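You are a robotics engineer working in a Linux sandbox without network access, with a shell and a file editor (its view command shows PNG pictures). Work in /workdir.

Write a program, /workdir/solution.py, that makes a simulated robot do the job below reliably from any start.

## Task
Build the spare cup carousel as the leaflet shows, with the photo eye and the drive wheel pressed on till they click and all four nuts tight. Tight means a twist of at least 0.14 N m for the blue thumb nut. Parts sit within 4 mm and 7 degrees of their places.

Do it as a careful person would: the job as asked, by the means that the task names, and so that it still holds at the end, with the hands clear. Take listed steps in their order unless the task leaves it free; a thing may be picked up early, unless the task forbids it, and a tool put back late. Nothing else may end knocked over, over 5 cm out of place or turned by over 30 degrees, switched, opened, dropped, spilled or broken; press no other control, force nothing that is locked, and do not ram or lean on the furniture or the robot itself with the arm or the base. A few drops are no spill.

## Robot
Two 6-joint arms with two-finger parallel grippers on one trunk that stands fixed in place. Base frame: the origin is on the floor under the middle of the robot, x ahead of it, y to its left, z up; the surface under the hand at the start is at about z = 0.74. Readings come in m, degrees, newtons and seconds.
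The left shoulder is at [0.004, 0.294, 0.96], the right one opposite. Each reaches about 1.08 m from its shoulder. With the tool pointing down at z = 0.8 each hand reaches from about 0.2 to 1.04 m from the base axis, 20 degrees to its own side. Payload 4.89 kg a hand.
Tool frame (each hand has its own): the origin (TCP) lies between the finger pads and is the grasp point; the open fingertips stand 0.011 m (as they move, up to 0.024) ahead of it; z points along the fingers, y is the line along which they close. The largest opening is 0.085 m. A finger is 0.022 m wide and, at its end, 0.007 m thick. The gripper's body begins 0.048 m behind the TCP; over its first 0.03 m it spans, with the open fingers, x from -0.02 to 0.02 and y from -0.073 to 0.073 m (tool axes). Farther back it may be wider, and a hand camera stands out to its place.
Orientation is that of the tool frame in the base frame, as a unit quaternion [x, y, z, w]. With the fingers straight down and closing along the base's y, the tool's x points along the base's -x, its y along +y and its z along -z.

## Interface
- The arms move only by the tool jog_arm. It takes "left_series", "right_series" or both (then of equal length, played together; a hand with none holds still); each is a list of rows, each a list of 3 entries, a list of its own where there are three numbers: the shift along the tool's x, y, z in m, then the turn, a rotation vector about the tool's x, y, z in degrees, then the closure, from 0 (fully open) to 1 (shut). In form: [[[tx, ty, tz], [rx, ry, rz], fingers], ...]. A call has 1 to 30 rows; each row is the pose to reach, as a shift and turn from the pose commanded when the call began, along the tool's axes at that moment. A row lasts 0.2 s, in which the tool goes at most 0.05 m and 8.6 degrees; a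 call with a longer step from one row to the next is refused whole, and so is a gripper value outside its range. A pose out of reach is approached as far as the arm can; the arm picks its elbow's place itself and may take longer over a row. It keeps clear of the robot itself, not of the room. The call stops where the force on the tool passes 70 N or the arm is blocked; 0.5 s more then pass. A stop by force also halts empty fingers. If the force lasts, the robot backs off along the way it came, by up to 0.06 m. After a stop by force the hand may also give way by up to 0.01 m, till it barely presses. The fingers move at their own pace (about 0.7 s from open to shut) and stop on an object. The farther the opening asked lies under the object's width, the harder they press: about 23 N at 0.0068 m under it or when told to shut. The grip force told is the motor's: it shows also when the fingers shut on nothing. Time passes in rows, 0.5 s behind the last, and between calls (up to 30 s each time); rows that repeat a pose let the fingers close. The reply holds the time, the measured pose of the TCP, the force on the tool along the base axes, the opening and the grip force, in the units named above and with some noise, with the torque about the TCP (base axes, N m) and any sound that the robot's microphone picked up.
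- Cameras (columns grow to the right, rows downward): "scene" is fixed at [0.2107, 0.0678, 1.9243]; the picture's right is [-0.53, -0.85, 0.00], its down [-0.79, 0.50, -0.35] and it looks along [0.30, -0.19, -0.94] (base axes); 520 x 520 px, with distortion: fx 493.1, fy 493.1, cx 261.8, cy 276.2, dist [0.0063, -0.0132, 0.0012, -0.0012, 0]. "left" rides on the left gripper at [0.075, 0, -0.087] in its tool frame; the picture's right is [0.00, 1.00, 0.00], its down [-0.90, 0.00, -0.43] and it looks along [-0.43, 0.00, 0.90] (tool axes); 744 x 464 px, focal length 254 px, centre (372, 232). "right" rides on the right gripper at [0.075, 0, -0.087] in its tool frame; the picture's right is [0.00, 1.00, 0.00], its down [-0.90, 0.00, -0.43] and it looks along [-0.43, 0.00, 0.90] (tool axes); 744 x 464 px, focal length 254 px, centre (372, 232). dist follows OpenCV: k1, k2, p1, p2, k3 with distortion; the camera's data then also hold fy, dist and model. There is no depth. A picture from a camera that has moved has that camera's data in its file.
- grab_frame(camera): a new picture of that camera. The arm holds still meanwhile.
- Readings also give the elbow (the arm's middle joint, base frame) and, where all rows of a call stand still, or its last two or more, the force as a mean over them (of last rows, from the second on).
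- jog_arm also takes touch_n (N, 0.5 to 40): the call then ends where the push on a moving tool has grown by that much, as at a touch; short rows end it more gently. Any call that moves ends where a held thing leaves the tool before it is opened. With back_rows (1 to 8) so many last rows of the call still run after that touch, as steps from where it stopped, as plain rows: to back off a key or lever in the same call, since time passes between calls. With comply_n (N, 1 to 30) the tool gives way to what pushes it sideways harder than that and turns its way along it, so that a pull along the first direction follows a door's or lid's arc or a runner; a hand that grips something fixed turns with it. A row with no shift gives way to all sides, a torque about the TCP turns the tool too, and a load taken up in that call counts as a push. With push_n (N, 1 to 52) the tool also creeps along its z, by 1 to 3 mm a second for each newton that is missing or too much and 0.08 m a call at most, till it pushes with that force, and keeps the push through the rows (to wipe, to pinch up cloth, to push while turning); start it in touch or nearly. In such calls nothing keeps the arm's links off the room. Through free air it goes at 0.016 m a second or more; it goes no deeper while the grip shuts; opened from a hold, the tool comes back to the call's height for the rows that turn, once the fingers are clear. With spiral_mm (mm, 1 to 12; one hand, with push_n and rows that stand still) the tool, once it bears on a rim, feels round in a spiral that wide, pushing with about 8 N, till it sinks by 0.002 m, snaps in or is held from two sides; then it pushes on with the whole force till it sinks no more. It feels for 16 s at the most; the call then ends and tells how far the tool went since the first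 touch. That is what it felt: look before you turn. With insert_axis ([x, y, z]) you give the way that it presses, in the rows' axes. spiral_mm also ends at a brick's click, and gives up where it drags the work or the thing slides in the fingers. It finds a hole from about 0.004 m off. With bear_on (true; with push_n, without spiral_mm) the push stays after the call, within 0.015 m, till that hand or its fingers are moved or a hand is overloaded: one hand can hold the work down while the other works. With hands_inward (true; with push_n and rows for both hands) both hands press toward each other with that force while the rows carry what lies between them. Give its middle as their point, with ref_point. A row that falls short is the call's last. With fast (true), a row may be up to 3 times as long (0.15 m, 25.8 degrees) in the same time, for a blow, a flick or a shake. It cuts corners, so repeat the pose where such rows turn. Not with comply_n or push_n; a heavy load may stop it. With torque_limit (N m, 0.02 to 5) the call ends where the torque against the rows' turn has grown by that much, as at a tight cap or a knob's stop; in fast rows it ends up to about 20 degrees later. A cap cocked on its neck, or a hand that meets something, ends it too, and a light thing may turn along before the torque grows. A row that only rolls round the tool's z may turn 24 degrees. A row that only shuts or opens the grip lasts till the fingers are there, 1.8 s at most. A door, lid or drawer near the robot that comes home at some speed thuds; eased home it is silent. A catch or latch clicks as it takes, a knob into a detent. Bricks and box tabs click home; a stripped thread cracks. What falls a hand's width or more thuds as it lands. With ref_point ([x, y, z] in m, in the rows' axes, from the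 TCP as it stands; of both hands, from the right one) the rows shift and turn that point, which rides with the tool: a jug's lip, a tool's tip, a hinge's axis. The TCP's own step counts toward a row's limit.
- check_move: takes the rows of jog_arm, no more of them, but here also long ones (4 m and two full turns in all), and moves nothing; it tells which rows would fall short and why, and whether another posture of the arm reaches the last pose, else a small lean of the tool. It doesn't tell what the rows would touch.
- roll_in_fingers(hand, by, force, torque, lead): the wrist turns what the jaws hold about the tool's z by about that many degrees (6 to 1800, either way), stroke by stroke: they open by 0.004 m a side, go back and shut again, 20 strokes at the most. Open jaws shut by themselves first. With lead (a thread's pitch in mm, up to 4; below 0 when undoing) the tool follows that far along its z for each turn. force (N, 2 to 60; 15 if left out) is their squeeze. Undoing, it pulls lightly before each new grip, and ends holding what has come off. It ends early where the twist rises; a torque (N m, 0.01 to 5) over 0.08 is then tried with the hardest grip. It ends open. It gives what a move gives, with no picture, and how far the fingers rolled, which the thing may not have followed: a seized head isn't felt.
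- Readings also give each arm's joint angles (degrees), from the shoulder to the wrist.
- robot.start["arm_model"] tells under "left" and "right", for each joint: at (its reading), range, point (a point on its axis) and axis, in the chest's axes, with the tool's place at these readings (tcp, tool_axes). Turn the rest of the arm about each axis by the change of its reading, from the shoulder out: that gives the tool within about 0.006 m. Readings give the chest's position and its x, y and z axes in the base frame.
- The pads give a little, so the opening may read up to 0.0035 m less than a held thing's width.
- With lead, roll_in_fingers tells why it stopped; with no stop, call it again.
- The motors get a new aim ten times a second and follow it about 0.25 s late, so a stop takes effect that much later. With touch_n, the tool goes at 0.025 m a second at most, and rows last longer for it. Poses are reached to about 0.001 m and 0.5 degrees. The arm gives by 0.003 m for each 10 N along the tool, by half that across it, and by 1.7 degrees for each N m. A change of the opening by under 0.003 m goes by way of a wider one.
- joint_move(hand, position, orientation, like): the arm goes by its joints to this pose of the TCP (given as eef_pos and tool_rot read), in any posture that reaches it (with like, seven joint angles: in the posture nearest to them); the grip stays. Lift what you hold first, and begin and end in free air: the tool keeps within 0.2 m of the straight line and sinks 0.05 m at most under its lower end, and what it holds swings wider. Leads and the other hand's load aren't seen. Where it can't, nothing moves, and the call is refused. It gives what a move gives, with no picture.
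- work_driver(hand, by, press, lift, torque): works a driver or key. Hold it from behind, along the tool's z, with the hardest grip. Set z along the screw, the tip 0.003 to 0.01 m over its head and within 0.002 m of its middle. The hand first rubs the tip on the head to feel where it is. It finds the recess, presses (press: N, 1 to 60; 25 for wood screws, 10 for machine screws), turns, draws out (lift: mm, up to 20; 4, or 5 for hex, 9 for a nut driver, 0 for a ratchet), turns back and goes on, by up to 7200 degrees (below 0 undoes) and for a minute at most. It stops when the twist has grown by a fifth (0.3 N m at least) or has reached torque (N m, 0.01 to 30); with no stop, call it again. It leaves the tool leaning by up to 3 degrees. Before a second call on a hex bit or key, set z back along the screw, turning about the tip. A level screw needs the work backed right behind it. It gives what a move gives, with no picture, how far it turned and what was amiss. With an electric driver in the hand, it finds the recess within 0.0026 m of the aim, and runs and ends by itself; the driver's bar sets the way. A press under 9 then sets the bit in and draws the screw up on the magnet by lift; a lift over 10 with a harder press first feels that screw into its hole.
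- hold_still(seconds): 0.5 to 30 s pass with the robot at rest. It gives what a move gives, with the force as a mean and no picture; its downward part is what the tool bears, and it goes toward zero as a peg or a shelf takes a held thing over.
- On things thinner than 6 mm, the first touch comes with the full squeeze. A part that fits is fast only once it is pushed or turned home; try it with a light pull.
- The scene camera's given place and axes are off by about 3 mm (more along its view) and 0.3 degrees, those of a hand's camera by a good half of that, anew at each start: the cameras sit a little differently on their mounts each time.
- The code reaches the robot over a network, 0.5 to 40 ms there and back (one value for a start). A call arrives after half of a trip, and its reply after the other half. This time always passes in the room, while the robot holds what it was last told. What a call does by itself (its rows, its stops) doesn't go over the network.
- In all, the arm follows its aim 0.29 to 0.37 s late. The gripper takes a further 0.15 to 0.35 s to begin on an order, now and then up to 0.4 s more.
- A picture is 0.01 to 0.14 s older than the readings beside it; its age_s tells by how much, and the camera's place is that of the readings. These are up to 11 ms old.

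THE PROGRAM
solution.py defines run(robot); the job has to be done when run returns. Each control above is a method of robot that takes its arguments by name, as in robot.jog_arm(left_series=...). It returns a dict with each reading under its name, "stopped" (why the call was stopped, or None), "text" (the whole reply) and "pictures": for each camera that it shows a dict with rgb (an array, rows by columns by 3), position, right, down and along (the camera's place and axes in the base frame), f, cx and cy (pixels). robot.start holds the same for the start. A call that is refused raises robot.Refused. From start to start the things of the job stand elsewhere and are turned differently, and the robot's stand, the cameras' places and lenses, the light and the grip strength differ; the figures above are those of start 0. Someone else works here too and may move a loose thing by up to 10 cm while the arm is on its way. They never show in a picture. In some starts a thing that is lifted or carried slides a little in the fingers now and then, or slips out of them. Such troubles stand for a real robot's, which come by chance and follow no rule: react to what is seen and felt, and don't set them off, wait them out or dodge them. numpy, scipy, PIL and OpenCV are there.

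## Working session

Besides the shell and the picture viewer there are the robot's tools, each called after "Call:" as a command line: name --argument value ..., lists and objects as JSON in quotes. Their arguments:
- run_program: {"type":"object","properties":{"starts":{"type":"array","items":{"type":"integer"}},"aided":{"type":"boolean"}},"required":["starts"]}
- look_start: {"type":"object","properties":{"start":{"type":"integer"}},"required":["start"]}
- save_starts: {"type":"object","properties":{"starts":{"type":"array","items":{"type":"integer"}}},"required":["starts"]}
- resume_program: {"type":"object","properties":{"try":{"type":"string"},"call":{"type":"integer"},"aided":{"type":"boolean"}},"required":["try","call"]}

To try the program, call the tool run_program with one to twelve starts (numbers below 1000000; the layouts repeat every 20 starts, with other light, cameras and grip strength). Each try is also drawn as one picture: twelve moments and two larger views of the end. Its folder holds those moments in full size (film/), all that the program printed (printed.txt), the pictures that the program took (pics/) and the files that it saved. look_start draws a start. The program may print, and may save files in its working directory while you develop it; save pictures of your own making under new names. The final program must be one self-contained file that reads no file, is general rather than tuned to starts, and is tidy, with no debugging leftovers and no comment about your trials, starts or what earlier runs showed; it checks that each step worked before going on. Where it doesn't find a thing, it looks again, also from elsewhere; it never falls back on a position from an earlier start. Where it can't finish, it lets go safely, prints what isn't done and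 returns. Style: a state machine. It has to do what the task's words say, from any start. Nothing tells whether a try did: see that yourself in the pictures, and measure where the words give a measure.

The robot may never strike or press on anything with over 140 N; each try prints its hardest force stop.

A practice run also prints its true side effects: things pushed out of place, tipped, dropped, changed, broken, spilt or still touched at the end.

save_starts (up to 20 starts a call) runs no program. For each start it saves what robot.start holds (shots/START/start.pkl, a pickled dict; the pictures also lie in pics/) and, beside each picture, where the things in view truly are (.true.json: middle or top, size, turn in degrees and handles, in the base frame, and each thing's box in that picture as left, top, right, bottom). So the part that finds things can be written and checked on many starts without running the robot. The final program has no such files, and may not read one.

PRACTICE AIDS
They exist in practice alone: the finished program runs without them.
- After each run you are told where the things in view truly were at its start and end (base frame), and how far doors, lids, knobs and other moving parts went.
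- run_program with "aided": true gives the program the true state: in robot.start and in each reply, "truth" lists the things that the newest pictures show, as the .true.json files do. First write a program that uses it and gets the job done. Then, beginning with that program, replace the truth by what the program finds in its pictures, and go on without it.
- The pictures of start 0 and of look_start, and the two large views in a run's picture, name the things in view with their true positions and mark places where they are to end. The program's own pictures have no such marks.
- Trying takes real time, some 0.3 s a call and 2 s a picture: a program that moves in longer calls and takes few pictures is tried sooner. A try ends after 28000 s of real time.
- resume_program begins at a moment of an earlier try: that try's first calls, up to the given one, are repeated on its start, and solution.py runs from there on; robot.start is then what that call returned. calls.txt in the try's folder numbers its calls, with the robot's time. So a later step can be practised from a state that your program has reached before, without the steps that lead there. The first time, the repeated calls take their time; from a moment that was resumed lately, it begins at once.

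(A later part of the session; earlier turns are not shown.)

View /workdir/view/a.png

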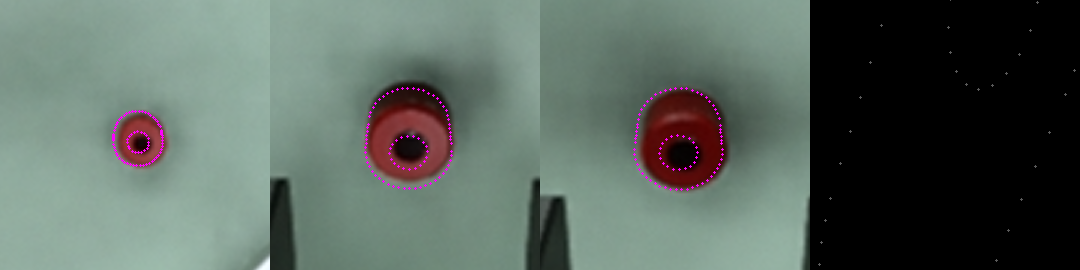

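```bash
cd /workdir && wc -l src/*.py && cat src/a_head.py && cat tools/build.sh tools/dbuild.sh tools/hooks.py
```

```text
  167 src/a_head.py
  260 src/b_view.py
   50 src/c_base.py
  297 src/d_parts.py
  296 src/e_find.py
  152 src/f_bench.py
  280 src/g_arm.py
   52 src/h_plan.py
  536 src/j_job.py
    5 src/z_run.py
 2095 total
"""Builds the spare cup carousel in the order of its leaflet.

Lengths are in metres and angles in degrees.  Places are in the robot's base frame.
"""
from collections import namedtuple
from contextlib import suppress
from dataclasses import dataclass, field, replace
from functools import lru_cache, partial
from itertools import cycle

import cv2
import numpy as np
from scipy.ndimage import gaussian_filter1d, grey_closing, map_coordinates, maximum_filter1d
from scipy.optimize import least_squares
from scipy.spatial.transform import Rotation

HANDS = ("right", "left")
UP = np.array([0.0, 0.0, 1.0])

# Heights above the floor.
BENCH_Z = 0.740
PLATE_Z = 0.750
FRAME_Z = 0.760
SEAT_Z = 0.752
SOCKET_Z = 0.766
SHOULDER_Z = 0.7775
SPINDLE_Z = 0.794
PIN_Z = 0.8025
DECK_FOOT_Z = 0.778
RACK_Z = 0.745
RACK_WALL_Z = 0.762

# The base plate; offsets are in its own axes, from the spindle.
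PLATE_R = 0.150
SOCKET_CIRCLE = 0.115
SOCKET_R = 0.0164
FRAME_AT = np.array([0.0, -0.0658])
FRAME_HALF = (0.0217, 0.0337)
BENCH_SPAN = ((-0.21, 0.45), (-0.60, 0.60))

# The parts; heights are from a part's foot.
MOTOR_HALF = (0.030, 0.018)
MOTOR_H = 0.020
SHAFT_AT = -0.013
SHAFT_H = 0.034
WHEEL_FOOT_H = 0.024
DECK_R = 0.136
DECK_H = 0.017
BOSS_R = 0.0218
BOSS_H = 0.029
BORE_R = 0.011
STUD_CIRCLE = 0.046
STUD_H = 0.0365
STUD_R = 0.003
RAIL_R = (0.1213, 0.1328)
RAIL_H = 0.0355
POST_H = 0.0365
POST_HALF_T = 0.0015
RING_R = (0.0223, 0.059)
RING_H = 0.012
NUT_COLLAR = (0.0075, 0.0, 0.004)
NUT_BODY = (0.0103, 0.004, 0.014)
PANE_R = 0.126
SLOT_R = 0.1266
PANE_HALF_T = 0.002
PANE_HALF_ARC = 28.4
PANE_H = 0.160
LEAFLET_HALF_W = 0.212
LEAFLET_LENGTH = 0.302
LEAFLET_LEAN = 30.0


class Failure(Exception):
    """A step did not work."""


# ---------------------------------------------------------------- geometry

def turn(axis, angle):
    """The matrix of a turn about "y" or "z"."""
    c, s = np.cos(np.radians(angle)), np.sin(np.radians(angle))
    return np.array([[c, 0, s], [0, 1, 0], [-s, 0, c]] if axis == "y" else [[c, -s, 0], [s, c, 0], [0, 0, 1]])


def heading(angle):
    """Level unit vector(s) at the given angle(s) from x."""
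    a = np.radians(angle)
    return np.stack([np.cos(a), np.sin(a), np.zeros_like(a)], -1)


def bearing_of(vector):
    return float(np.degrees(np.arctan2(vector[1], vector[0])))


def wrap(angle, period=360.0):
    return (angle + period / 2) % period - period / 2


def at_height(point, z):
    return np.array([point[0], point[1], z])


def apart(a, b):
    """Distance of two points as seen from above."""
    return float(np.hypot(a[0] - b[0], a[1] - b[1]))


def unit(vector):
    return vector / np.maximum(np.linalg.norm(vector, axis=-1, keepdims=True), 1e-12)


@dataclass
class Pose:
    """A place and an orientation; a part's pose has its origin in the middle of its foot."""
    p: np.ndarray
    R: np.ndarray = field(default_factory=lambda: np.eye(3))

    @staticmethod
    def flat(point, yaw=0.0):
        return Pose(np.array(point, float), turn("z", yaw))

    def __matmul__(self, other):
        if isinstance(other, Pose):
            return Pose(self.p + self.R @ other.p, self.R @ other.R)
        return self.p + np.asarray(other, float) @ self.R.T

    def inverse(self):
        return Pose(-self.R.T @ self.p, self.R.T)

    def shifted(self, shift):
        return Pose(self.p + shift, self.R)

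    def raised(self, height):
        return self.shifted(UP * height)

    @property
    def yaw(self):
        return bearing_of(self.R[:, 0])

    @property
    def lean(self):
        return float(np.degrees(np.arccos(np.clip(self.R[2, 2], -1, 1))))


def angle_between(a, b):
    return float(np.degrees(Rotation.from_matrix(a.R.T @ b.R).magnitude()))


def tool_pose(point, yaw=0.0, tilt=0.0):
    """The tool pointing down, its fingers leaning by tilt towards the heading yaw."""
    return Pose(np.array(point, float), turn("z", yaw) @ turn("y", 180.0 - tilt))


def tool_yaw(pose):
    return wrap(bearing_of(pose.R[:, 1]) - 90.0)


def tool_tilt(pose):
    ahead = pose.R[:, 2] @ heading(tool_yaw(pose))
    return float(np.degrees(np.arctan2(ahead, -pose.R[2, 2])))


def tip_reach(opening):
    """How far the fingertips stand ahead of the TCP."""
    return float(np.interp(opening, [0, 0.021, 0.0426, 0.0595, 0.085],
                           [0.0238, 0.0242, 0.0224, 0.0191, 0.011]))

#!/bin/bash
# build.sh [extra.py]
cd /workdir; cat src/[a-y]_*.py > solution.py; if [ -n "$1" ]; then cat "$@" >> solution.py; else cat src/z_run.py >> solution.py; fi
python3 -m py_compile solution.py && wc -l solution.py
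#!/bin/bash
# dbuild.sh main.py [state.bin]   -> dev build with hooks
cd /workdir; cat src/[a-y]_*.py > solution.py
if [ -n "$2" ]; then python3 - "$2" >> solution.py <<'P'
import sys,base64,re
print("\nSTATE=%r\nCALL0=%d\nSTATE_TAG=%r"%(base64.b64encode(open(sys.argv[1],'rb').read()).decode(),int(re.search(r'state_(\d+)',sys.argv[1]).group(1)),re.search(r'state_\d+_(\w+)',sys.argv[1]).group(1)))
P
fi
cat tools/hooks.py "$1" >> solution.py; python3 -m py_compile solution.py && wc -l solution.py


# ================================================================ DEV HOOKS
import pickle, io, base64, time as _time
_T0 = _time.time(); WALL = 3000
_LOG = open('log.txt', 'w')
_N = [CALL0 if 'CALL0' in globals() else 0]
def log(*a):
    print(*[np.round(x, 4) if isinstance(x, np.ndarray) else (round(x, 4) if isinstance(x, float) else x) for x in a], file=_LOG); _LOG.flush()
def mm(x): return np.round(np.asarray(x, float) * 1000, 1)
_call = Link.call
def _logged(self, control, **k):
    try:
        r = _call(self, control, **k)
    except Failure as f:
        log('REFUSED', control, str(f)[:300]); raise
    _N[0] += 1
    h = k.get('hand') or k.get('camera') or ('left' if 'left_series' in k else 'right')
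    o = {a: b for a, b in k.items() if not a.endswith('series') and a not in ('hand', 'camera')}
    if control != 'grab_frame':
        rows = k.get(h + '_series', [])
        R = self.reply
        extra = [l for l in r['text'].split('\n') if not l.startswith(('left_', 'right_', 'time_s', 'chest')) and 'joints allow a turn' not in l]
        log(f"  #{_N[0]} {R['time_s']:.0f}s {control[:4]} {h[0]} n{len(rows)} {o or ''} p{mm(R[h+'_eef_pos'])} F{np.round(R[h+'_ft_force'],1)} T{np.round(R[h+'_ft_torque'],2)} w{R[h+'_grip_width']*1000:.1f} g{R[h+'_gripper_force']:.0f}", ' | '.join(extra).replace('the force on the tool changed by as much as was asked; the commanded pose now lies on the row\'s line, as far along as the tool got','TOUCH')[:500])
    self.last_n = _N[0]
    return r
Link.call = _logged
def save_view(v, name, arm):
    ok, b = cv2.imencode('.png', v.raw)
    held = arm.load and (arm.load.kind.name, arm.load.pose.p, arm.load.pose.R)
    pickle.dump(dict(png=b, given=(v.given.p, v.given.R), f=v.given_f, centre=v.centre, tool=(v.tool.p, v.tool.R), opening=v.opening,
                     mount=arm.mount, held=held, base=arm.base and (arm.base.p, arm.base.R), **({'gains': arm.gains} if arm.gains is not None else {})), open(name + '.pkl', 'wb'))
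_pic = Arm.take_picture
def _pic2(self):
    v = _pic(self); save_view(v, f'v{_N[0]:03d}', self); log(f'  #{_N[0]} PIC {self.name}'); return v
Arm.take_picture = _pic2
class _P(pickle.Pickler):
    def persistent_id(self, o):
        if isinstance(o, Link): return 'LINK'
        if isinstance(o, (Kind, type)) or type(o).__name__ == 'Place':
            for n, v in globals().items():
                if v is o: return n
            if type(o).__name__ == 'Place' and any(p is o for p in PLACES): return ('PLACE', [p is o for p in PLACES].index(True))
        return None
def dump_state(job, tag):
    f = io.BytesIO(); _P(f).dump({**job.__dict__, 'views': []}); open(f'state_{_N[0]:03d}_{tag}.bin', 'wb').write(f.getvalue())
def load_state(robot, blob):
    link = Link(robot)
    class U(pickle.Unpickler):
        def persistent_load(self, n):
            return link if n == 'LINK' else PLACES[n[1]] if isinstance(n, tuple) else globals()[n]
    job = Job.__new__(Job); job.__dict__.update(U(io.BytesIO(base64.b64decode(blob))).load())
    return job

import traceback
def rv(R): return Rotation.from_matrix(R).as_rotvec(degrees=True).round(1)
_fh = fit_held
def fit_held(view, load):
    pose, share = _fh(view, load); extra = []
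    if load.kind.colour:
        def ih(x): return Pose(x[:3], Rotation.from_rotvec(x[3:], degrees=True).as_matrix()) @ load.pose
        f = fit_outline([view], load.kind.outline, lambda x: view.tool @ ih(x), np.zeros(6), [0.004, 0.002, 0.004, 0.5, 3.0, 1.0 if load.kind.period else 0.02], reaches=(6, 3, 1.5), least=5)
        extra = ['free', mm(ih(f.values).p - load.pose.p), f.values[3:].round(1), round(f.share, 2)]
    log('held', mm(pose.p - load.pose.p), rv(pose.R @ load.pose.R.T), round(share, 2), *extra); return pose, share
fit_held.__name__ = 'fit_held'
_fd = fit_deck
def fit_deck(view, guess, sweep, nuts=0):
    t = _fd(view, guess, sweep, nuts); log('deck', *((mm(t.pose.p - guess.p), 'yaw', round(t.pose.yaw, 1), round(t.share, 2)) if t else ('NONE',))); return t
_fm = fit_mount
def fit_mount(views, base):
    r = _fm(views, base); log('cal', mm(r[0]), mm(r[1].p), round(r[1].yaw, 2), round(r[2], 2)); return r
_ff = fit_flat
import sys as _sys
def fit_flat(views, outline, guess, *a, **k):
    r = _ff(views, outline, guess, *a, **k)
    if _sys._getframe(1).f_code.co_name in ('check', 'locate'): log('seen', mm(r[0].p - guess.p), round(wrap(r[0].yaw - guess.yaw), 1), round(r[1], 2))
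    return r
_lower = Job.lower
def _lower2(self):
    r = _lower(self); log('touch', mm(self.arm.held.pose.p - self.target().p), rv(self.arm.held.pose.R @ self.target().R.T)); return r
Job.lower = _lower2
def drive(job, state, stop=lambda job, state: False):
    """Job.run with logging."""
    for name in [n for n, f in vars(Job).items() if callable(f) and not n.startswith('_') and f.__code__.co_argcount == 1 and n not in ('target', 'above_seat', 'calibrate', 'lower', 'deck_play')]:
        def wrapped(self, _f=getattr(Job, name), _n=name):
            if _n in ('choose', 'recover', 'finish') or (_n == 'aim' and not self.tries and self.goal.on_deck): dump_state(self, _n)
            log('--', _n, self.todo[0].kind.name if self.todo else '', len(PLACES) - len(self.todo), *(['wall', round(_time.time()) % 100000] if _n in ('locate', 'choose', 'finish') else []))
            if stop(self, _n): return None
            if _time.time() - _T0 > WALL and _n == 'choose': print('WALL'); return None
            if _n in ('release', 'try_again') and self.arm.load: log('above', mm(self.above_seat()))
            try: r = _f(self)
            except Failure as f: log('FAIL', str(f)[:200]); raise
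            if _n == 'choose' and r and r.__name__ == 'approach':
                m = self.move; log('plan', m.arm.name, 'tilt', round(tool_tilt(m.source @ m.grip)), 'cost', round(m.cost, 2), 'from', mm(m.source.p), 'lean', round(m.source.lean), 'FINAL' if self.goal is self.place else 'STOPOVER ' + str(mm(m.target.p)))
            if _n == 'survey':
                log('leaflet', mm(self.bench.leaflet.p - self.bench.base.p), round(self.bench.leaflet.yaw))
                for t in self.bench.loose: log('    ', t.kind.name, mm(t.pose.p), round(t.pose.yaw), mm(t.blur), round(t.share, 2))
            if _n == 'inspect' and r: log('lies', mm(self.thing.middle), self.thing.lean, round(bearing_of(self.thing.pose.R[:, 2])), round(self.thing.share, 2), self.thing in self.bench.loose)
            if _n in ('survey', 'search'): log('missing', [k.name for k in self.bench.missing()], [(t.kind.name, mm(t.pose.p), t.lean) for t in self.bench.loose if t.lean])
            return r
        wrapped.__name__ = name; setattr(Job, name, wrapped)
    try: job.run(getattr(job, state))
    except Exception: log(traceback.format_exc()); print('CRASH', traceback.format_exc()[-300:])
def begin(robot):
    return (load_state(robot, STATE), STATE_TAG) if 'STATE' in globals() else (Job(robot), 'locate')
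```

```bash
cd /workdir && cat src/j_job.py
```

```text
# ---------------------------------------------------------------- the job

@dataclass(eq=False)
class Place:
    """Where a part goes, in the frame of the base or of the deck.

    entry is how far above that it first meets its mate, and push the force that takes it home.
    The fingers can follow it down to short above its seat.
    """
    kind: Kind
    pose: Pose
    entry: float = 0.0
    push: float = 0.0
    on_deck: bool = False
    short: float = 0.0


MOTOR_SEAT = Pose.flat([*FRAME_AT, SEAT_Z], -90.0)
PLACES = (
    [Place(ROLLER, Pose.flat(socket + UP * SEAT_Z), SOCKET_Z - SEAT_Z, 10) for socket in SOCKETS]
    + [Place(BEARING, Pose.flat(UP * SHOULDER_Z), PIN_Z - SHOULDER_Z, 12),
       Place(EYE, Pose.flat(UP * SPINDLE_Z), PIN_Z - SPINDLE_Z, 12),
       Place(MOTOR, MOTOR_SEAT, FRAME_Z - SEAT_Z, 12),
       Place(WHEEL, Pose.flat(MOTOR_SEAT @ [SHAFT_AT, 0, WHEEL_FOOT_H]), SHAFT_H - WHEEL_FOOT_H, 12),
       Place(DECK, Pose.flat(UP * DECK_FOOT_Z), SPINDLE_Z + EYE.height - DECK_FOOT_Z, 12),
       Place(RING, Pose.flat(UP * DECK_H), STUD_H - DECK_H, 6, True, BOSS_H - DECK_H - RING.gap)]
    + [Place(NUT, Pose.flat(stud + UP * (DECK_H + RING_H)), STUD_H - DECK_H - RING_H, 4, True) for stud in STUDS]
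    + [Place(PANE, Pose.flat(SLOT_R * heading(angle) + UP * DECK_H, angle), RAIL_H - DECK_H, 6, True)
       for angle in (60.0, 0.0, -60.0)])

THREAD_PITCH = 1.0          # mm
NUT_TORQUE = 0.22           # N m; tight is 0.14
FINGER_LAG = 1.2            # degrees by which the deck stays behind the fingers that drag it

# Where a part is lowered, one try after the other, as offsets from its measured seat.
PECKS = np.vstack([np.zeros((2, 3)), 0.001 * heading(np.arange(4) * 90.0), 0.002 * heading(45 + np.arange(4) * 90.0)])

# Where the hands look for the base from, and then over the bench, as offsets from the spindle.
STEPS_BACK = ((0.45, 0.20, 1.15), (0.65, 0.25, 1.15), (0.55, 0.45, 1.10))
SURVEY = {"right": ((0.0, -0.40), (0.17, -0.42)), "left": ((0.0, 0.33),)}
SEARCH = box_corners((-0.10, 0.08, 0.26), (-0.50, -0.32, -0.14, 0.14, 0.32, 0.50), (0.0,))

# What one place may take before the job is given up.
MOST_MISHAPS = 6
MOST_STEPS = 300


class Job:
    """The state machine.  Each state is a method that does one thing and gives the next state."""

    def __init__(self, robot):
        self.link = Link(robot)
        self.arms = [Arm(self.link, name) for name in HANDS]
        self.views = [arm.view_of(robot.start) for arm in self.arms]
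        self.bench = None
        self.todo = list(PLACES)
        self.thing = None
        self.move = None
        self.goal = None
        self.lookouts = []
        self.tries = 0
        self.turns = 0
        self.mishaps = 0
        self.steps = 0

    def run(self, state):
        while state:
            self.steps += 1
            try:
                state = state() if self.steps < MOST_STEPS else self.give_up()
            except Failure as failure:
                print(f"Mishap: {failure}")
                self.mishaps += 1
                state = self.recover if self.mishaps <= 2 * MOST_MISHAPS and self.bench else self.give_up

    # ------------------------------------------------------------ helpers

    @property
    def place(self):
        return self.todo[0]

    def seat(self, place):
        """The pose in which a part ends at the place, as the working arm measures it."""
        return (self.bench.deck.pose if place.on_deck else self.arm.base) @ place.pose

    def target(self):
        """The seat of the part in the hand, turned as it was planned."""
        return min(self.goal.kind.turns(self.seat(self.goal)), key=lambda pose: angle_between(pose, self.move.target))

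    def tool_over_seat(self, height):
        return (self.target() @ self.arm.load.pose.inverse()).raised(height)

    def above_seat(self):
        return self.arm.held.pose.p[2] - self.target().p[2]

    def use(self, arm):
        """Gives the bench to one arm; the other one gets out of its way."""
        for other in self.arms:
            if other is not arm and np.linalg.norm(other.tool.p - other.park.p) > 0.02:
                other.travel(other.park, self.bench)
        self.arm = arm

    def use_nearest(self, point):
        self.use(min(self.arms, key=lambda arm: apart(arm.linkage.root, point) - 0.12 * (arm is self.arm)))
        return self.arm

    def look(self, large=()):
        """Takes a picture with the working hand; gives it and the loose parts seen in it."""
        arm, view = self.arm, self.arm.take_picture()
        view.balance(bench_gains(view, self.bench.base, arm.gains))
        arm.gains = view.gains
        return view, self.bench.note(view, arm.held, large)

    def look_down_at(self, point, large, yaw=0.0):
        arm = self.arm
        arm.set_opening(FULL_OPENING)
        arm.travel(arm.vantage(tool_pose(point, bearing_of(point - arm.linkage.root) + yaw, -10.0), self.bench), self.bench)
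        return self.look(large)[0]

    def track_deck(self, view):
        """Measures the fitted deck in a picture, leaving out what the panes and the held part cover."""
        covers = [thing for thing in self.bench.fitted if thing.kind is PANE] + [self.arm.held]
        free = view.free
        view.free = free & ~view.hull_mask(*(view.project(thing.corners(0.001)) for thing in covers if thing))
        sighting = fit_deck(view, self.bench.deck.pose, 15.0, self.bench.count_fitted(NUT))
        view.free = free
        if sighting:
            self.bench.turn_deck(sighting.pose)
        return sighting is not None

    def deck_play(self):
        """How far the deck may be off its proper turn before it is turned back."""
        return 2.0 + 0.5 * self.turns if not self.todo or self.place.kind is PANE else 8.0

    def search_round(self, point):
        """Lines up the spots to look from, beginning over the point."""
        spots = sorted(self.bench.base @ SEARCH, key=lambda spot: apart(spot, point))
        self.lookouts = [at_height(spot, 0.93) for spot in [point] + spots]

    def plan(self, thing, goal):
        arms = sorted(self.arms, key=lambda arm: arm is not self.arm)
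        if thing.lean and goal.entry:
            return None
        target = self.seat(goal).raised(1.3 * goal.short)
        return plan_move(self.bench, arms, thing, target, TILTS[:1] if goal.on_deck and goal.kind is NUT else TILTS)

    def stopovers(self, thing):
        """Places to set a thing down at, each with the place that it is to go on to."""
        kind, local = thing.kind, self.arm.base.inverse()
        pairs = [(stop, self.place) for stop in self.todo[:0:-1] if kind is PANE]
        spots = [spot for spot in self.bench.free_spots(thing)
                 if any(arm.linkage.solve(tool_pose(spot))[0] > 0.03 for arm in self.arms)]
        for lean in {0: (0.0,), 90: (0.0, 90.0), 180: (90.0,)}[thing.lean]:
            for spot in spots[:10] + spots[10:100:6]:
                onward = Place(kind, local @ Pose(spot)) if lean else self.place
                pairs += [(Place(kind, local @ kind.resting(spot, yaw, lean)), onward)
                          for yaw in np.arange(0.0, 360.0 if lean else kind.period or 1.0, 90.0)]
        return pairs

    # ------------------------------------------------------------ getting to know the bench

    def locate(self):
        """Finds the base and the leaflet."""
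        base, score = spot_base(self.views)
        if score < 0.7:
            return self.step_back
        base, _ = fit_flat(self.views, base_outline, base, True, least=15)
        for arm, view in zip(cycle(self.arms), self.views):
            arm.gains = bench_gains(view, base, bench_gains(view, base, None))
            view.balance(arm.gains)
        leaflet, score = spot_leaflet(self.views, base)
        if score < 0.3:
            return self.step_back
        self.bench = Bench(base, leaflet)
        return self.survey

    def step_back(self):
        """Takes pictures from elsewhere, high over the bench."""
        taken = len(self.views) // len(self.arms) - 1
        if taken == len(STEPS_BACK):
            raise Failure("the base or the leaflet is not to be seen")
        for arm in self.arms:
            arm.move(tool_pose(np.array(STEPS_BACK[taken]) * [1, np.sign(arm.park.p[1]), 1]))
            self.views.append(arm.take_picture())
        return self.locate

    def survey(self):
        """Each hand looks over its side of the bench, and then at the base to true its camera."""
        bench, views = self.bench, list(self.views)
        for arm in self.arms[::-1]:
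            self.use(arm)
            views += [self.look_down_at(bench.base @ [*offset, 1.0], LARGE_KINDS) for offset in SURVEY[arm.name]]
            views += self.calibrate()
        bench.base = self.arm.base
        bench.leaflet = spot_leaflet(views, bench.base)[0] or bench.leaflet
        bench.loose = [thing for thing in bench.loose if thing.kind in LARGE_KINDS]
        for view in views:
            bench.note(view)
        self.search_round(bench.base @ [0.22, -0.45, 0.0])
        return self.choose

    def calibrate(self):
        """Measures the base and the mount of the working hand's camera; gives the pictures."""
        arm, base, views = self.arm, self.bench.base, []
        outward = Pose.flat(base.p, bearing_of(base.p - arm.linkage.root))
        for yaw, offset in ((-100.0, (-0.03, 0.045, 0.90)), (0.0, (0.02, 0.0, 0.95)), (100.0, (-0.03, -0.045, 0.90))):
            arm.travel(arm.within_reach(outward @ tool_pose(offset, yaw)), self.bench)
            views.append(arm.take_picture())
        mount, measured, share = fit_mount(views, base)
        if share < 0.7:
            raise Failure(f"the {arm.name} camera doesn't show the base clearly")
        arm.mount, arm.base = mount, measured
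        for view in views:
            view.balance(bench_gains(view, base, arm.gains))
        return views

    def search(self):
        """Looks over the bench from the next spot."""
        spot = self.lookouts.pop(0)
        self.use_nearest(spot)
        large = [kind for kind in self.bench.missing() if kind in LARGE_KINDS]
        self.look_down_at(spot + UP * 0.07 * (PANE in large), large, (0.0, 90.0, -90.0)[self.mishaps // 2 % 3])
        return self.choose

    # ------------------------------------------------------------ fetching a part

    def choose(self):
        """Picks the next part and the way to take it."""
        bench, self.thing, self.tries = self.bench, None, 0
        if self.mishaps > MOST_MISHAPS:
            return self.give_up
        if bench.deck and abs(wrap(bench.deck.pose.yaw - bench.base.yaw)) > self.deck_play():
            return self.turn_deck
        if not self.todo:
            return self.finish
        if bench.missing() and self.lookouts:
            return self.search
        bench.note_rack()
        things, seat = bench.all_of(self.place.kind), self.seat(self.place)
        if not things:
            raise Failure(f"no {self.place.kind.name} is to be seen")
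        self.thing = next((thing for thing in things if thing.doubtful), None)
        if self.thing:
            return self.inspect
        self.lookouts = []
        things = [thing for thing in things if thing.lean] or sorted(things, key=lambda one: apart(one.pose.p, seat.p))
        options = [(move, thing) for thing in things for move in [self.plan(thing, self.place)] if move]
        if options:
            self.move, self.thing = min(options, key=lambda one: one[0].cost + 8 * apart(one[1].pose.p, seat.p))
            self.goal = self.place
            return self.approach
        for thing in things:
            for stop, onward in self.stopovers(thing):
                move = self.plan(thing, stop)
                if move and self.plan(Thing(stop.kind, self.seat(stop)), onward):
                    self.move, self.thing, self.goal = move, thing, stop
                    return self.approach
        if self.place.kind in LARGE_KINDS:
            raise Failure(f"no hand can get at the {self.place.kind.name}")
        self.thing = things[0]
        return self.draw_out

    def draw_out(self):
        """Draws a small part that the fingers have no room for into the open."""
        thing, bench = self.thing, self.bench
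        arm, obstacles = self.use_nearest(thing.middle), bench.obstacles(without=thing)
        obstacles = obstacles[obstacles[:, 2] > thing.foot[2] + 0.003]
        steps = np.linspace(0, 0.024, 17)[:, None]

        def room(way):
            return sum(bench.clearance(np.array([[*(thing.foot + step * way), 0, 0]]), obstacles) for step in steps[::8])

        way = max(heading(np.arange(0.0, 360.0, 20.0)), key=room)
        outward = bearing_of(thing.middle - arm.linkage.root)
        yaw = outward + wrap(bearing_of(way) - outward, 180.0)
        arm.stroke([tool_pose(thing.top + step * way, yaw) for step in steps], 4, bench)
        self.mishaps += 1
        return self.recover

    def inspect(self):
        """Looks at a part that may have tumbled from three sides, to tell how it lies."""
        thing, views = self.thing, []
        arm = self.use_nearest(thing.middle)
        arm.set_opening(0.04)
        for yaw in bearing_of(thing.middle - arm.linkage.root) + np.array([-110.0, 0.0, 110.0]):
            arm.travel(arm.vantage(tool_pose(thing.middle + UP * 0.06, yaw), self.bench), self.bench)
            views.append(self.look()[0])
        sighting = fit_tumbled(views, thing.kind, thing.foot)
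        if not sighting:
            raise Failure(f"it doesn't show how the {thing.kind.name} lies")
        thing.adopt(sighting)
        return self.choose

    def approach(self):
        """Goes over the part and looks at it; plans anew if it isn't where it was thought to be."""
        thing, kind, arm = self.thing, self.thing.kind, self.move.arm
        self.use(arm)
        arm.set_opening(kind.opening(self.move.grip))
        hover = (self.move.source @ self.move.grip).raised(kind.hover)
        if tool_tilt(hover) > 30:
            hover = arm.vantage(tool_pose(thing.middle + UP * 0.07, tool_yaw(hover)), self.bench)
        arm.travel(hover, self.bench)
        expected, thing.blur = thing.middle, 1.0
        view, seen = self.look()
        if not kind.colour:
            sighting = refit(view, thing)
            if sighting:
                thing.adopt(sighting)
            seen = [thing] if sighting else self.bench.note(view, large=(kind,))
        if thing not in seen:
            raise Failure(f"the {kind.name} is no longer where it was")
        if thing.doubtful:
            return self.inspect
        planned, self.move = self.move, self.plan(thing, self.goal)
        if not self.move:
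            return self.choose
        turned = angle_between(planned.source @ planned.grip, self.move.source @ self.move.grip)
        self.tries += 1
        steady = self.move.arm is arm and apart(thing.middle, expected) < 0.012 and (turned < 35 or self.tries > 1)
        return self.grasp if steady else self.approach

    def grasp(self):
        arm, thing, kind = self.arm, self.thing, self.thing.kind
        goal = self.move.source @ self.move.grip
        over = goal.raised(kind.height - kind.gap + 0.005 if thing.lean == 0 else kind.hover)
        if angle_between(arm.tool, goal) > 10:
            arm.travel(goal.raised(kind.hover), self.bench)
        arm.move(over, 0.01)
        arm.settle(over, 0.002)
        if arm.move(goal, 0.005, touch_n=5) and arm.tool.p[2] > goal.p[2] + 0.002:
            raise Failure(f"the fingers met something at the {kind.name}")
        arm.settle(goal, 0.0015)
        load = Thing(kind, arm.tool.inverse() @ self.move.source)
        load.pose.p[1] = self.move.grip.inverse().p[1]
        arm.set_opening(0.0)
        if not arm.grips(load):
            raise Failure(f"the fingers didn't close on the {kind.name}")
        self.bench.loose.remove(thing)
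        arm.load, self.tries = load, 0
        return self.catch if kind is NUT and apart(thing.pose.p, self.seat(self.place).p) < 0.003 else self.carry

    # ------------------------------------------------------------ putting it in

    def carry(self):
        self.arm.travel(self.tool_over_seat(self.goal.entry + (0.024 if self.goal.kind is NUT else 0.008)), self.bench)
        return self.aim if self.goal.entry else self.set_down

    def set_down(self):
        self.arm.move(self.tool_over_seat(-0.004), 0.003, touch_n=3)
        return self.release

    def aim(self):
        """Measures the held part, and the deck if it goes there, in one picture."""
        arm = self.arm
        view, _ = self.look()
        pose, share = fit_held(view, arm.load)
        if share > 0.35:
            arm.load.pose = pose
        if self.goal.on_deck and not self.track_deck(view) and self.tries:
            raise Failure("the deck doesn't show")
        return self.lower

    def lower(self):
        """Lowers the part toward its seat till it touches."""
        arm, goal = self.arm, self.goal
        shift = PECKS[self.tries] if goal.on_deck else np.zeros(3)
        arm.settle(self.tool_over_seat(goal.entry + 0.003).shifted(shift), 0.0008)
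        self.link.clicked = False
        arm.move(self.tool_over_seat(goal.short - 0.003).shifted(shift), 0.001 if goal.kind is NUT else 0.003, touch_n=4)
        return self.catch if goal.kind is NUT else self.insert

    def try_again(self):
        """Lifts the part off the rim that it stopped on."""
        goal = self.goal
        self.tries += 1
        if self.tries >= (len(PECKS) if goal.on_deck else 3):
            raise Failure(f"the {goal.kind.name} doesn't go in")
        self.arm.move(self.tool_over_seat(goal.entry + (0.024 if goal.kind is NUT else 0.008)), 0.005)
        return self.aim

    def insert(self):
        arm, goal = self.arm, self.goal
        if self.above_seat() > goal.short + 0.002:
            arm.push_down(goal.push, None if goal.on_deck else 3 + 2 * self.tries)
        if self.above_seat() > (goal.short + goal.entry) / 2:
            return self.try_again
        if goal.kind in (EYE, WHEEL) and not self.link.clicked:
            arm.push_down(goal.push)
        return self.release

    def catch(self):
        """Starts the nut on its thread, and pulls lightly to feel whether it has caught."""
        arm = self.arm
        nut, swing = arm.held.pose, min(120.0, arm.linkage.solve(arm.tool)[1] + ROLL_LIMIT - 5)
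        arm.play([Pose(nut.p, turn("z", -angle) @ nut.R) @ arm.load.pose.inverse()
                  for angle in np.linspace(0, swing, 18)], push_n=self.goal.push)
        started = arm.tool
        arm.move(started.raised(0.0035), 0.0005, touch_n=self.goal.push + 3)
        if arm.tool.p[2] - started.p[2] > 0.0012:
            return self.try_again
        arm.move(Pose(arm.tool.p + UP * 0.0003 * arm.force[2], arm.tool.R))
        return self.screw

    def screw(self):
        """Runs the nut down and tightens it."""
        arm, rolled, turns = self.arm, 0.0, self.above_seat() * 1000 / THREAD_PITCH
        arm.load = None
        while rolled < 360 * (turns + 4):
            reply = self.link.call("roll_in_fingers", hand=arm.name, by=720, force=15, torque=NUT_TORQUE, lead=THREAD_PITCH)
            rolled += reply["fingers rolled"]
            if reply["stopped"]:
                break
        arm.closure = 1 - arm.opening / FULL_OPENING
        if "twist" not in (reply["stopped"] or "") or rolled < 360 * (turns - 3):
            raise Failure("the nut didn't come tight on its stud")
        return self.release

    def release(self):
        arm, kind = self.arm, self.goal.kind
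        arm.load, self.tries = None, 0
        self.thing = Thing(kind, self.target(), 1.0, doubtful=kind in self.bench.upset & TUMBLERS)
        (self.bench.fitted if self.goal is self.place else self.bench.loose).append(self.thing)
        arm.set_opening(kind.opening(self.move.grip))
        arm.move(arm.tool.raised(kind.hover), 0.01)
        return self.check if self.goal is self.place else self.choose

    def check(self):
        """Looks whether the part sits in its place."""
        thing, kind = self.thing, self.thing.kind
        view, _ = self.look()
        if self.bench.deck:
            self.track_deck(view)
        expected = self.arm.base @ self.place.pose if kind is DECK else thing.pose
        pose, share = fit_flat([view], kind.outline, thing.pose, kind.period > 0, least=5)
        sits = share > 0.35 and apart(pose.p, expected.p) < 0.003 and (kind is DECK or angle_between(pose, expected) < 5)
        if kind is NUT or (sits and (self.link.clicked or self.tries or kind not in (EYE, WHEEL))):
            self.todo.pop(0)
            self.turns = self.mishaps = self.steps = 0
            return self.choose
        if self.tries < 2:
            return self.press
        self.bench.fitted.remove(thing)
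        raise Failure(f"the {kind.name} doesn't sit in its place")

    def press(self):
        """Presses on the part with the shut fingertips."""
        arm, kind, start = self.arm, self.thing.kind, self.arm.tool
        self.tries += 1
        tool = tool_pose(self.thing.top + UP * tip_reach(0.0), tool_yaw(start) + (0.0 if kind.period else 30.0))
        arm.travel(tool.raised(self.place.entry + 0.005), self.bench)
        arm.set_opening(0.0)
        if arm.move(tool.raised(-0.003), 0.003, touch_n=4):
            arm.push_down(25 if kind in (EYE, WHEEL) else 8)
        arm.move(tool.raised(self.place.entry + 0.005), 0.01)
        arm.set_opening(kind.opening(self.move.grip))
        arm.travel(start, self.bench)
        return self.check

    def turn_deck(self):
        """Drags the deck back to its proper turn with the shut fingertips."""
        arm, deck = self.arm, self.bench.deck.pose
        swing = wrap(self.bench.base.yaw - deck.yaw)
        self.turns += 1
        yaws = deck.yaw + np.linspace(0, swing + np.sign(swing) * FINGER_LAG, int(abs(swing)) + 5)
        arm.stroke([Pose.flat(deck.p, yaw) @ tool_pose([-0.09, 0.0, DECK_H]) for yaw in yaws], 6, self.bench)
        arm.set_opening(FULL_OPENING)
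        self.bench.turn_deck(Pose.flat(deck.p, deck.yaw + swing))
        if not self.track_deck(self.look()[0]):
            raise Failure("the deck doesn't show")
        return self.choose

    # ------------------------------------------------------------ mishaps and the end

    def recover(self):
        """Puts back a part that is still held; else frees the hand and looks round."""
        arm = self.arm
        if not all(one.base for one in self.arms):
            return self.survey
        if self.thing:
            self.bench.upset.add(self.thing.kind)
        if arm.load and arm.grips(arm.load):
            return self.put_back
        arm.load = None
        if self.thing and self.move and arm.opening > 0.002:
            arm.set_opening(max(arm.opening, self.thing.kind.opening(self.move.grip)))
        arm.move(arm.within_reach(arm.tool.raised(0.04)), 0.01)
        if self.thing in self.bench.loose:
            self.bench.loose.remove(self.thing)
        self.search_round(arm.tool.p)
        at_stud = self.goal in self.todo and self.goal.kind is NUT and apart(arm.tool.p, self.target().p) < 0.01
        return self.look_at_stud if at_stud else self.choose

    def look_at_stud(self):
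        """Takes hold of the nut again if it has stayed on its stud."""
        self.arm.set_opening(NUT.opening(self.move.grip))
        view, _ = self.look()
        self.track_deck(view)
        guess = likeliest([view], nut_outline, [self.target().raised(height) for height in np.arange(0, 0.008, 0.0005)])
        pose, share = fit_flat([view], nut_outline, guess, reaches=(2, 1.5), least=5)
        if share < 0.55 or apart(pose.p, guess.p) > 0.002:
            return self.choose
        self.thing, self.move = Thing(NUT, guess), self.move._replace(source=guess)
        self.bench.loose = [thing for thing in self.bench.loose if apart(thing.middle, guess.p) > 0.018] + [self.thing]
        return self.grasp

    def put_back(self):
        """Sets the held part down on the bench, where it came from if it can, to be gripped anew."""
        arm, held, source = self.arm, self.arm.held, self.move.source
        poses = [source] if source.p[2] < BENCH_Z + 0.002 or source.lean > 45 else []
        poses += [held.kind.resting(spot, held.pose.yaw) for spot in self.bench.free_spots(held)[:40]]
        for pose in poses:
            if grip_cost(self.bench, self.bench.obstacles(), arm, held.kind, pose, arm.load.pose.inverse()) < np.inf:
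                self.goal = Place(held.kind, arm.base.inverse() @ pose)
                self.move = self.move._replace(target=pose)
                return self.carry
        raise Failure(f"there is no room to set the {held.kind.name} down")

    def finish(self):
        for arm in self.arms:
            arm.travel(arm.park, self.bench)
        print("The carousel is built.")

    def give_up(self):
        """Sets down what is held, takes the hand away and tells what is left to do."""
        arm = self.arm
        with suppress(Failure):
            if arm.load:
                arm.move(arm.tool.raised(BENCH_Z - arm.held.pose.p[2]), 0.004, touch_n=3)
        arm.load = None
        with suppress(Failure):
            arm.set_opening(min(arm.opening + 0.015, FULL_OPENING))
            arm.move(arm.within_reach(arm.tool.raised(0.08)), 0.01)
        print("Not done:", ", ".join(place.kind.name for place in self.todo) or "the deck's last turn")
```

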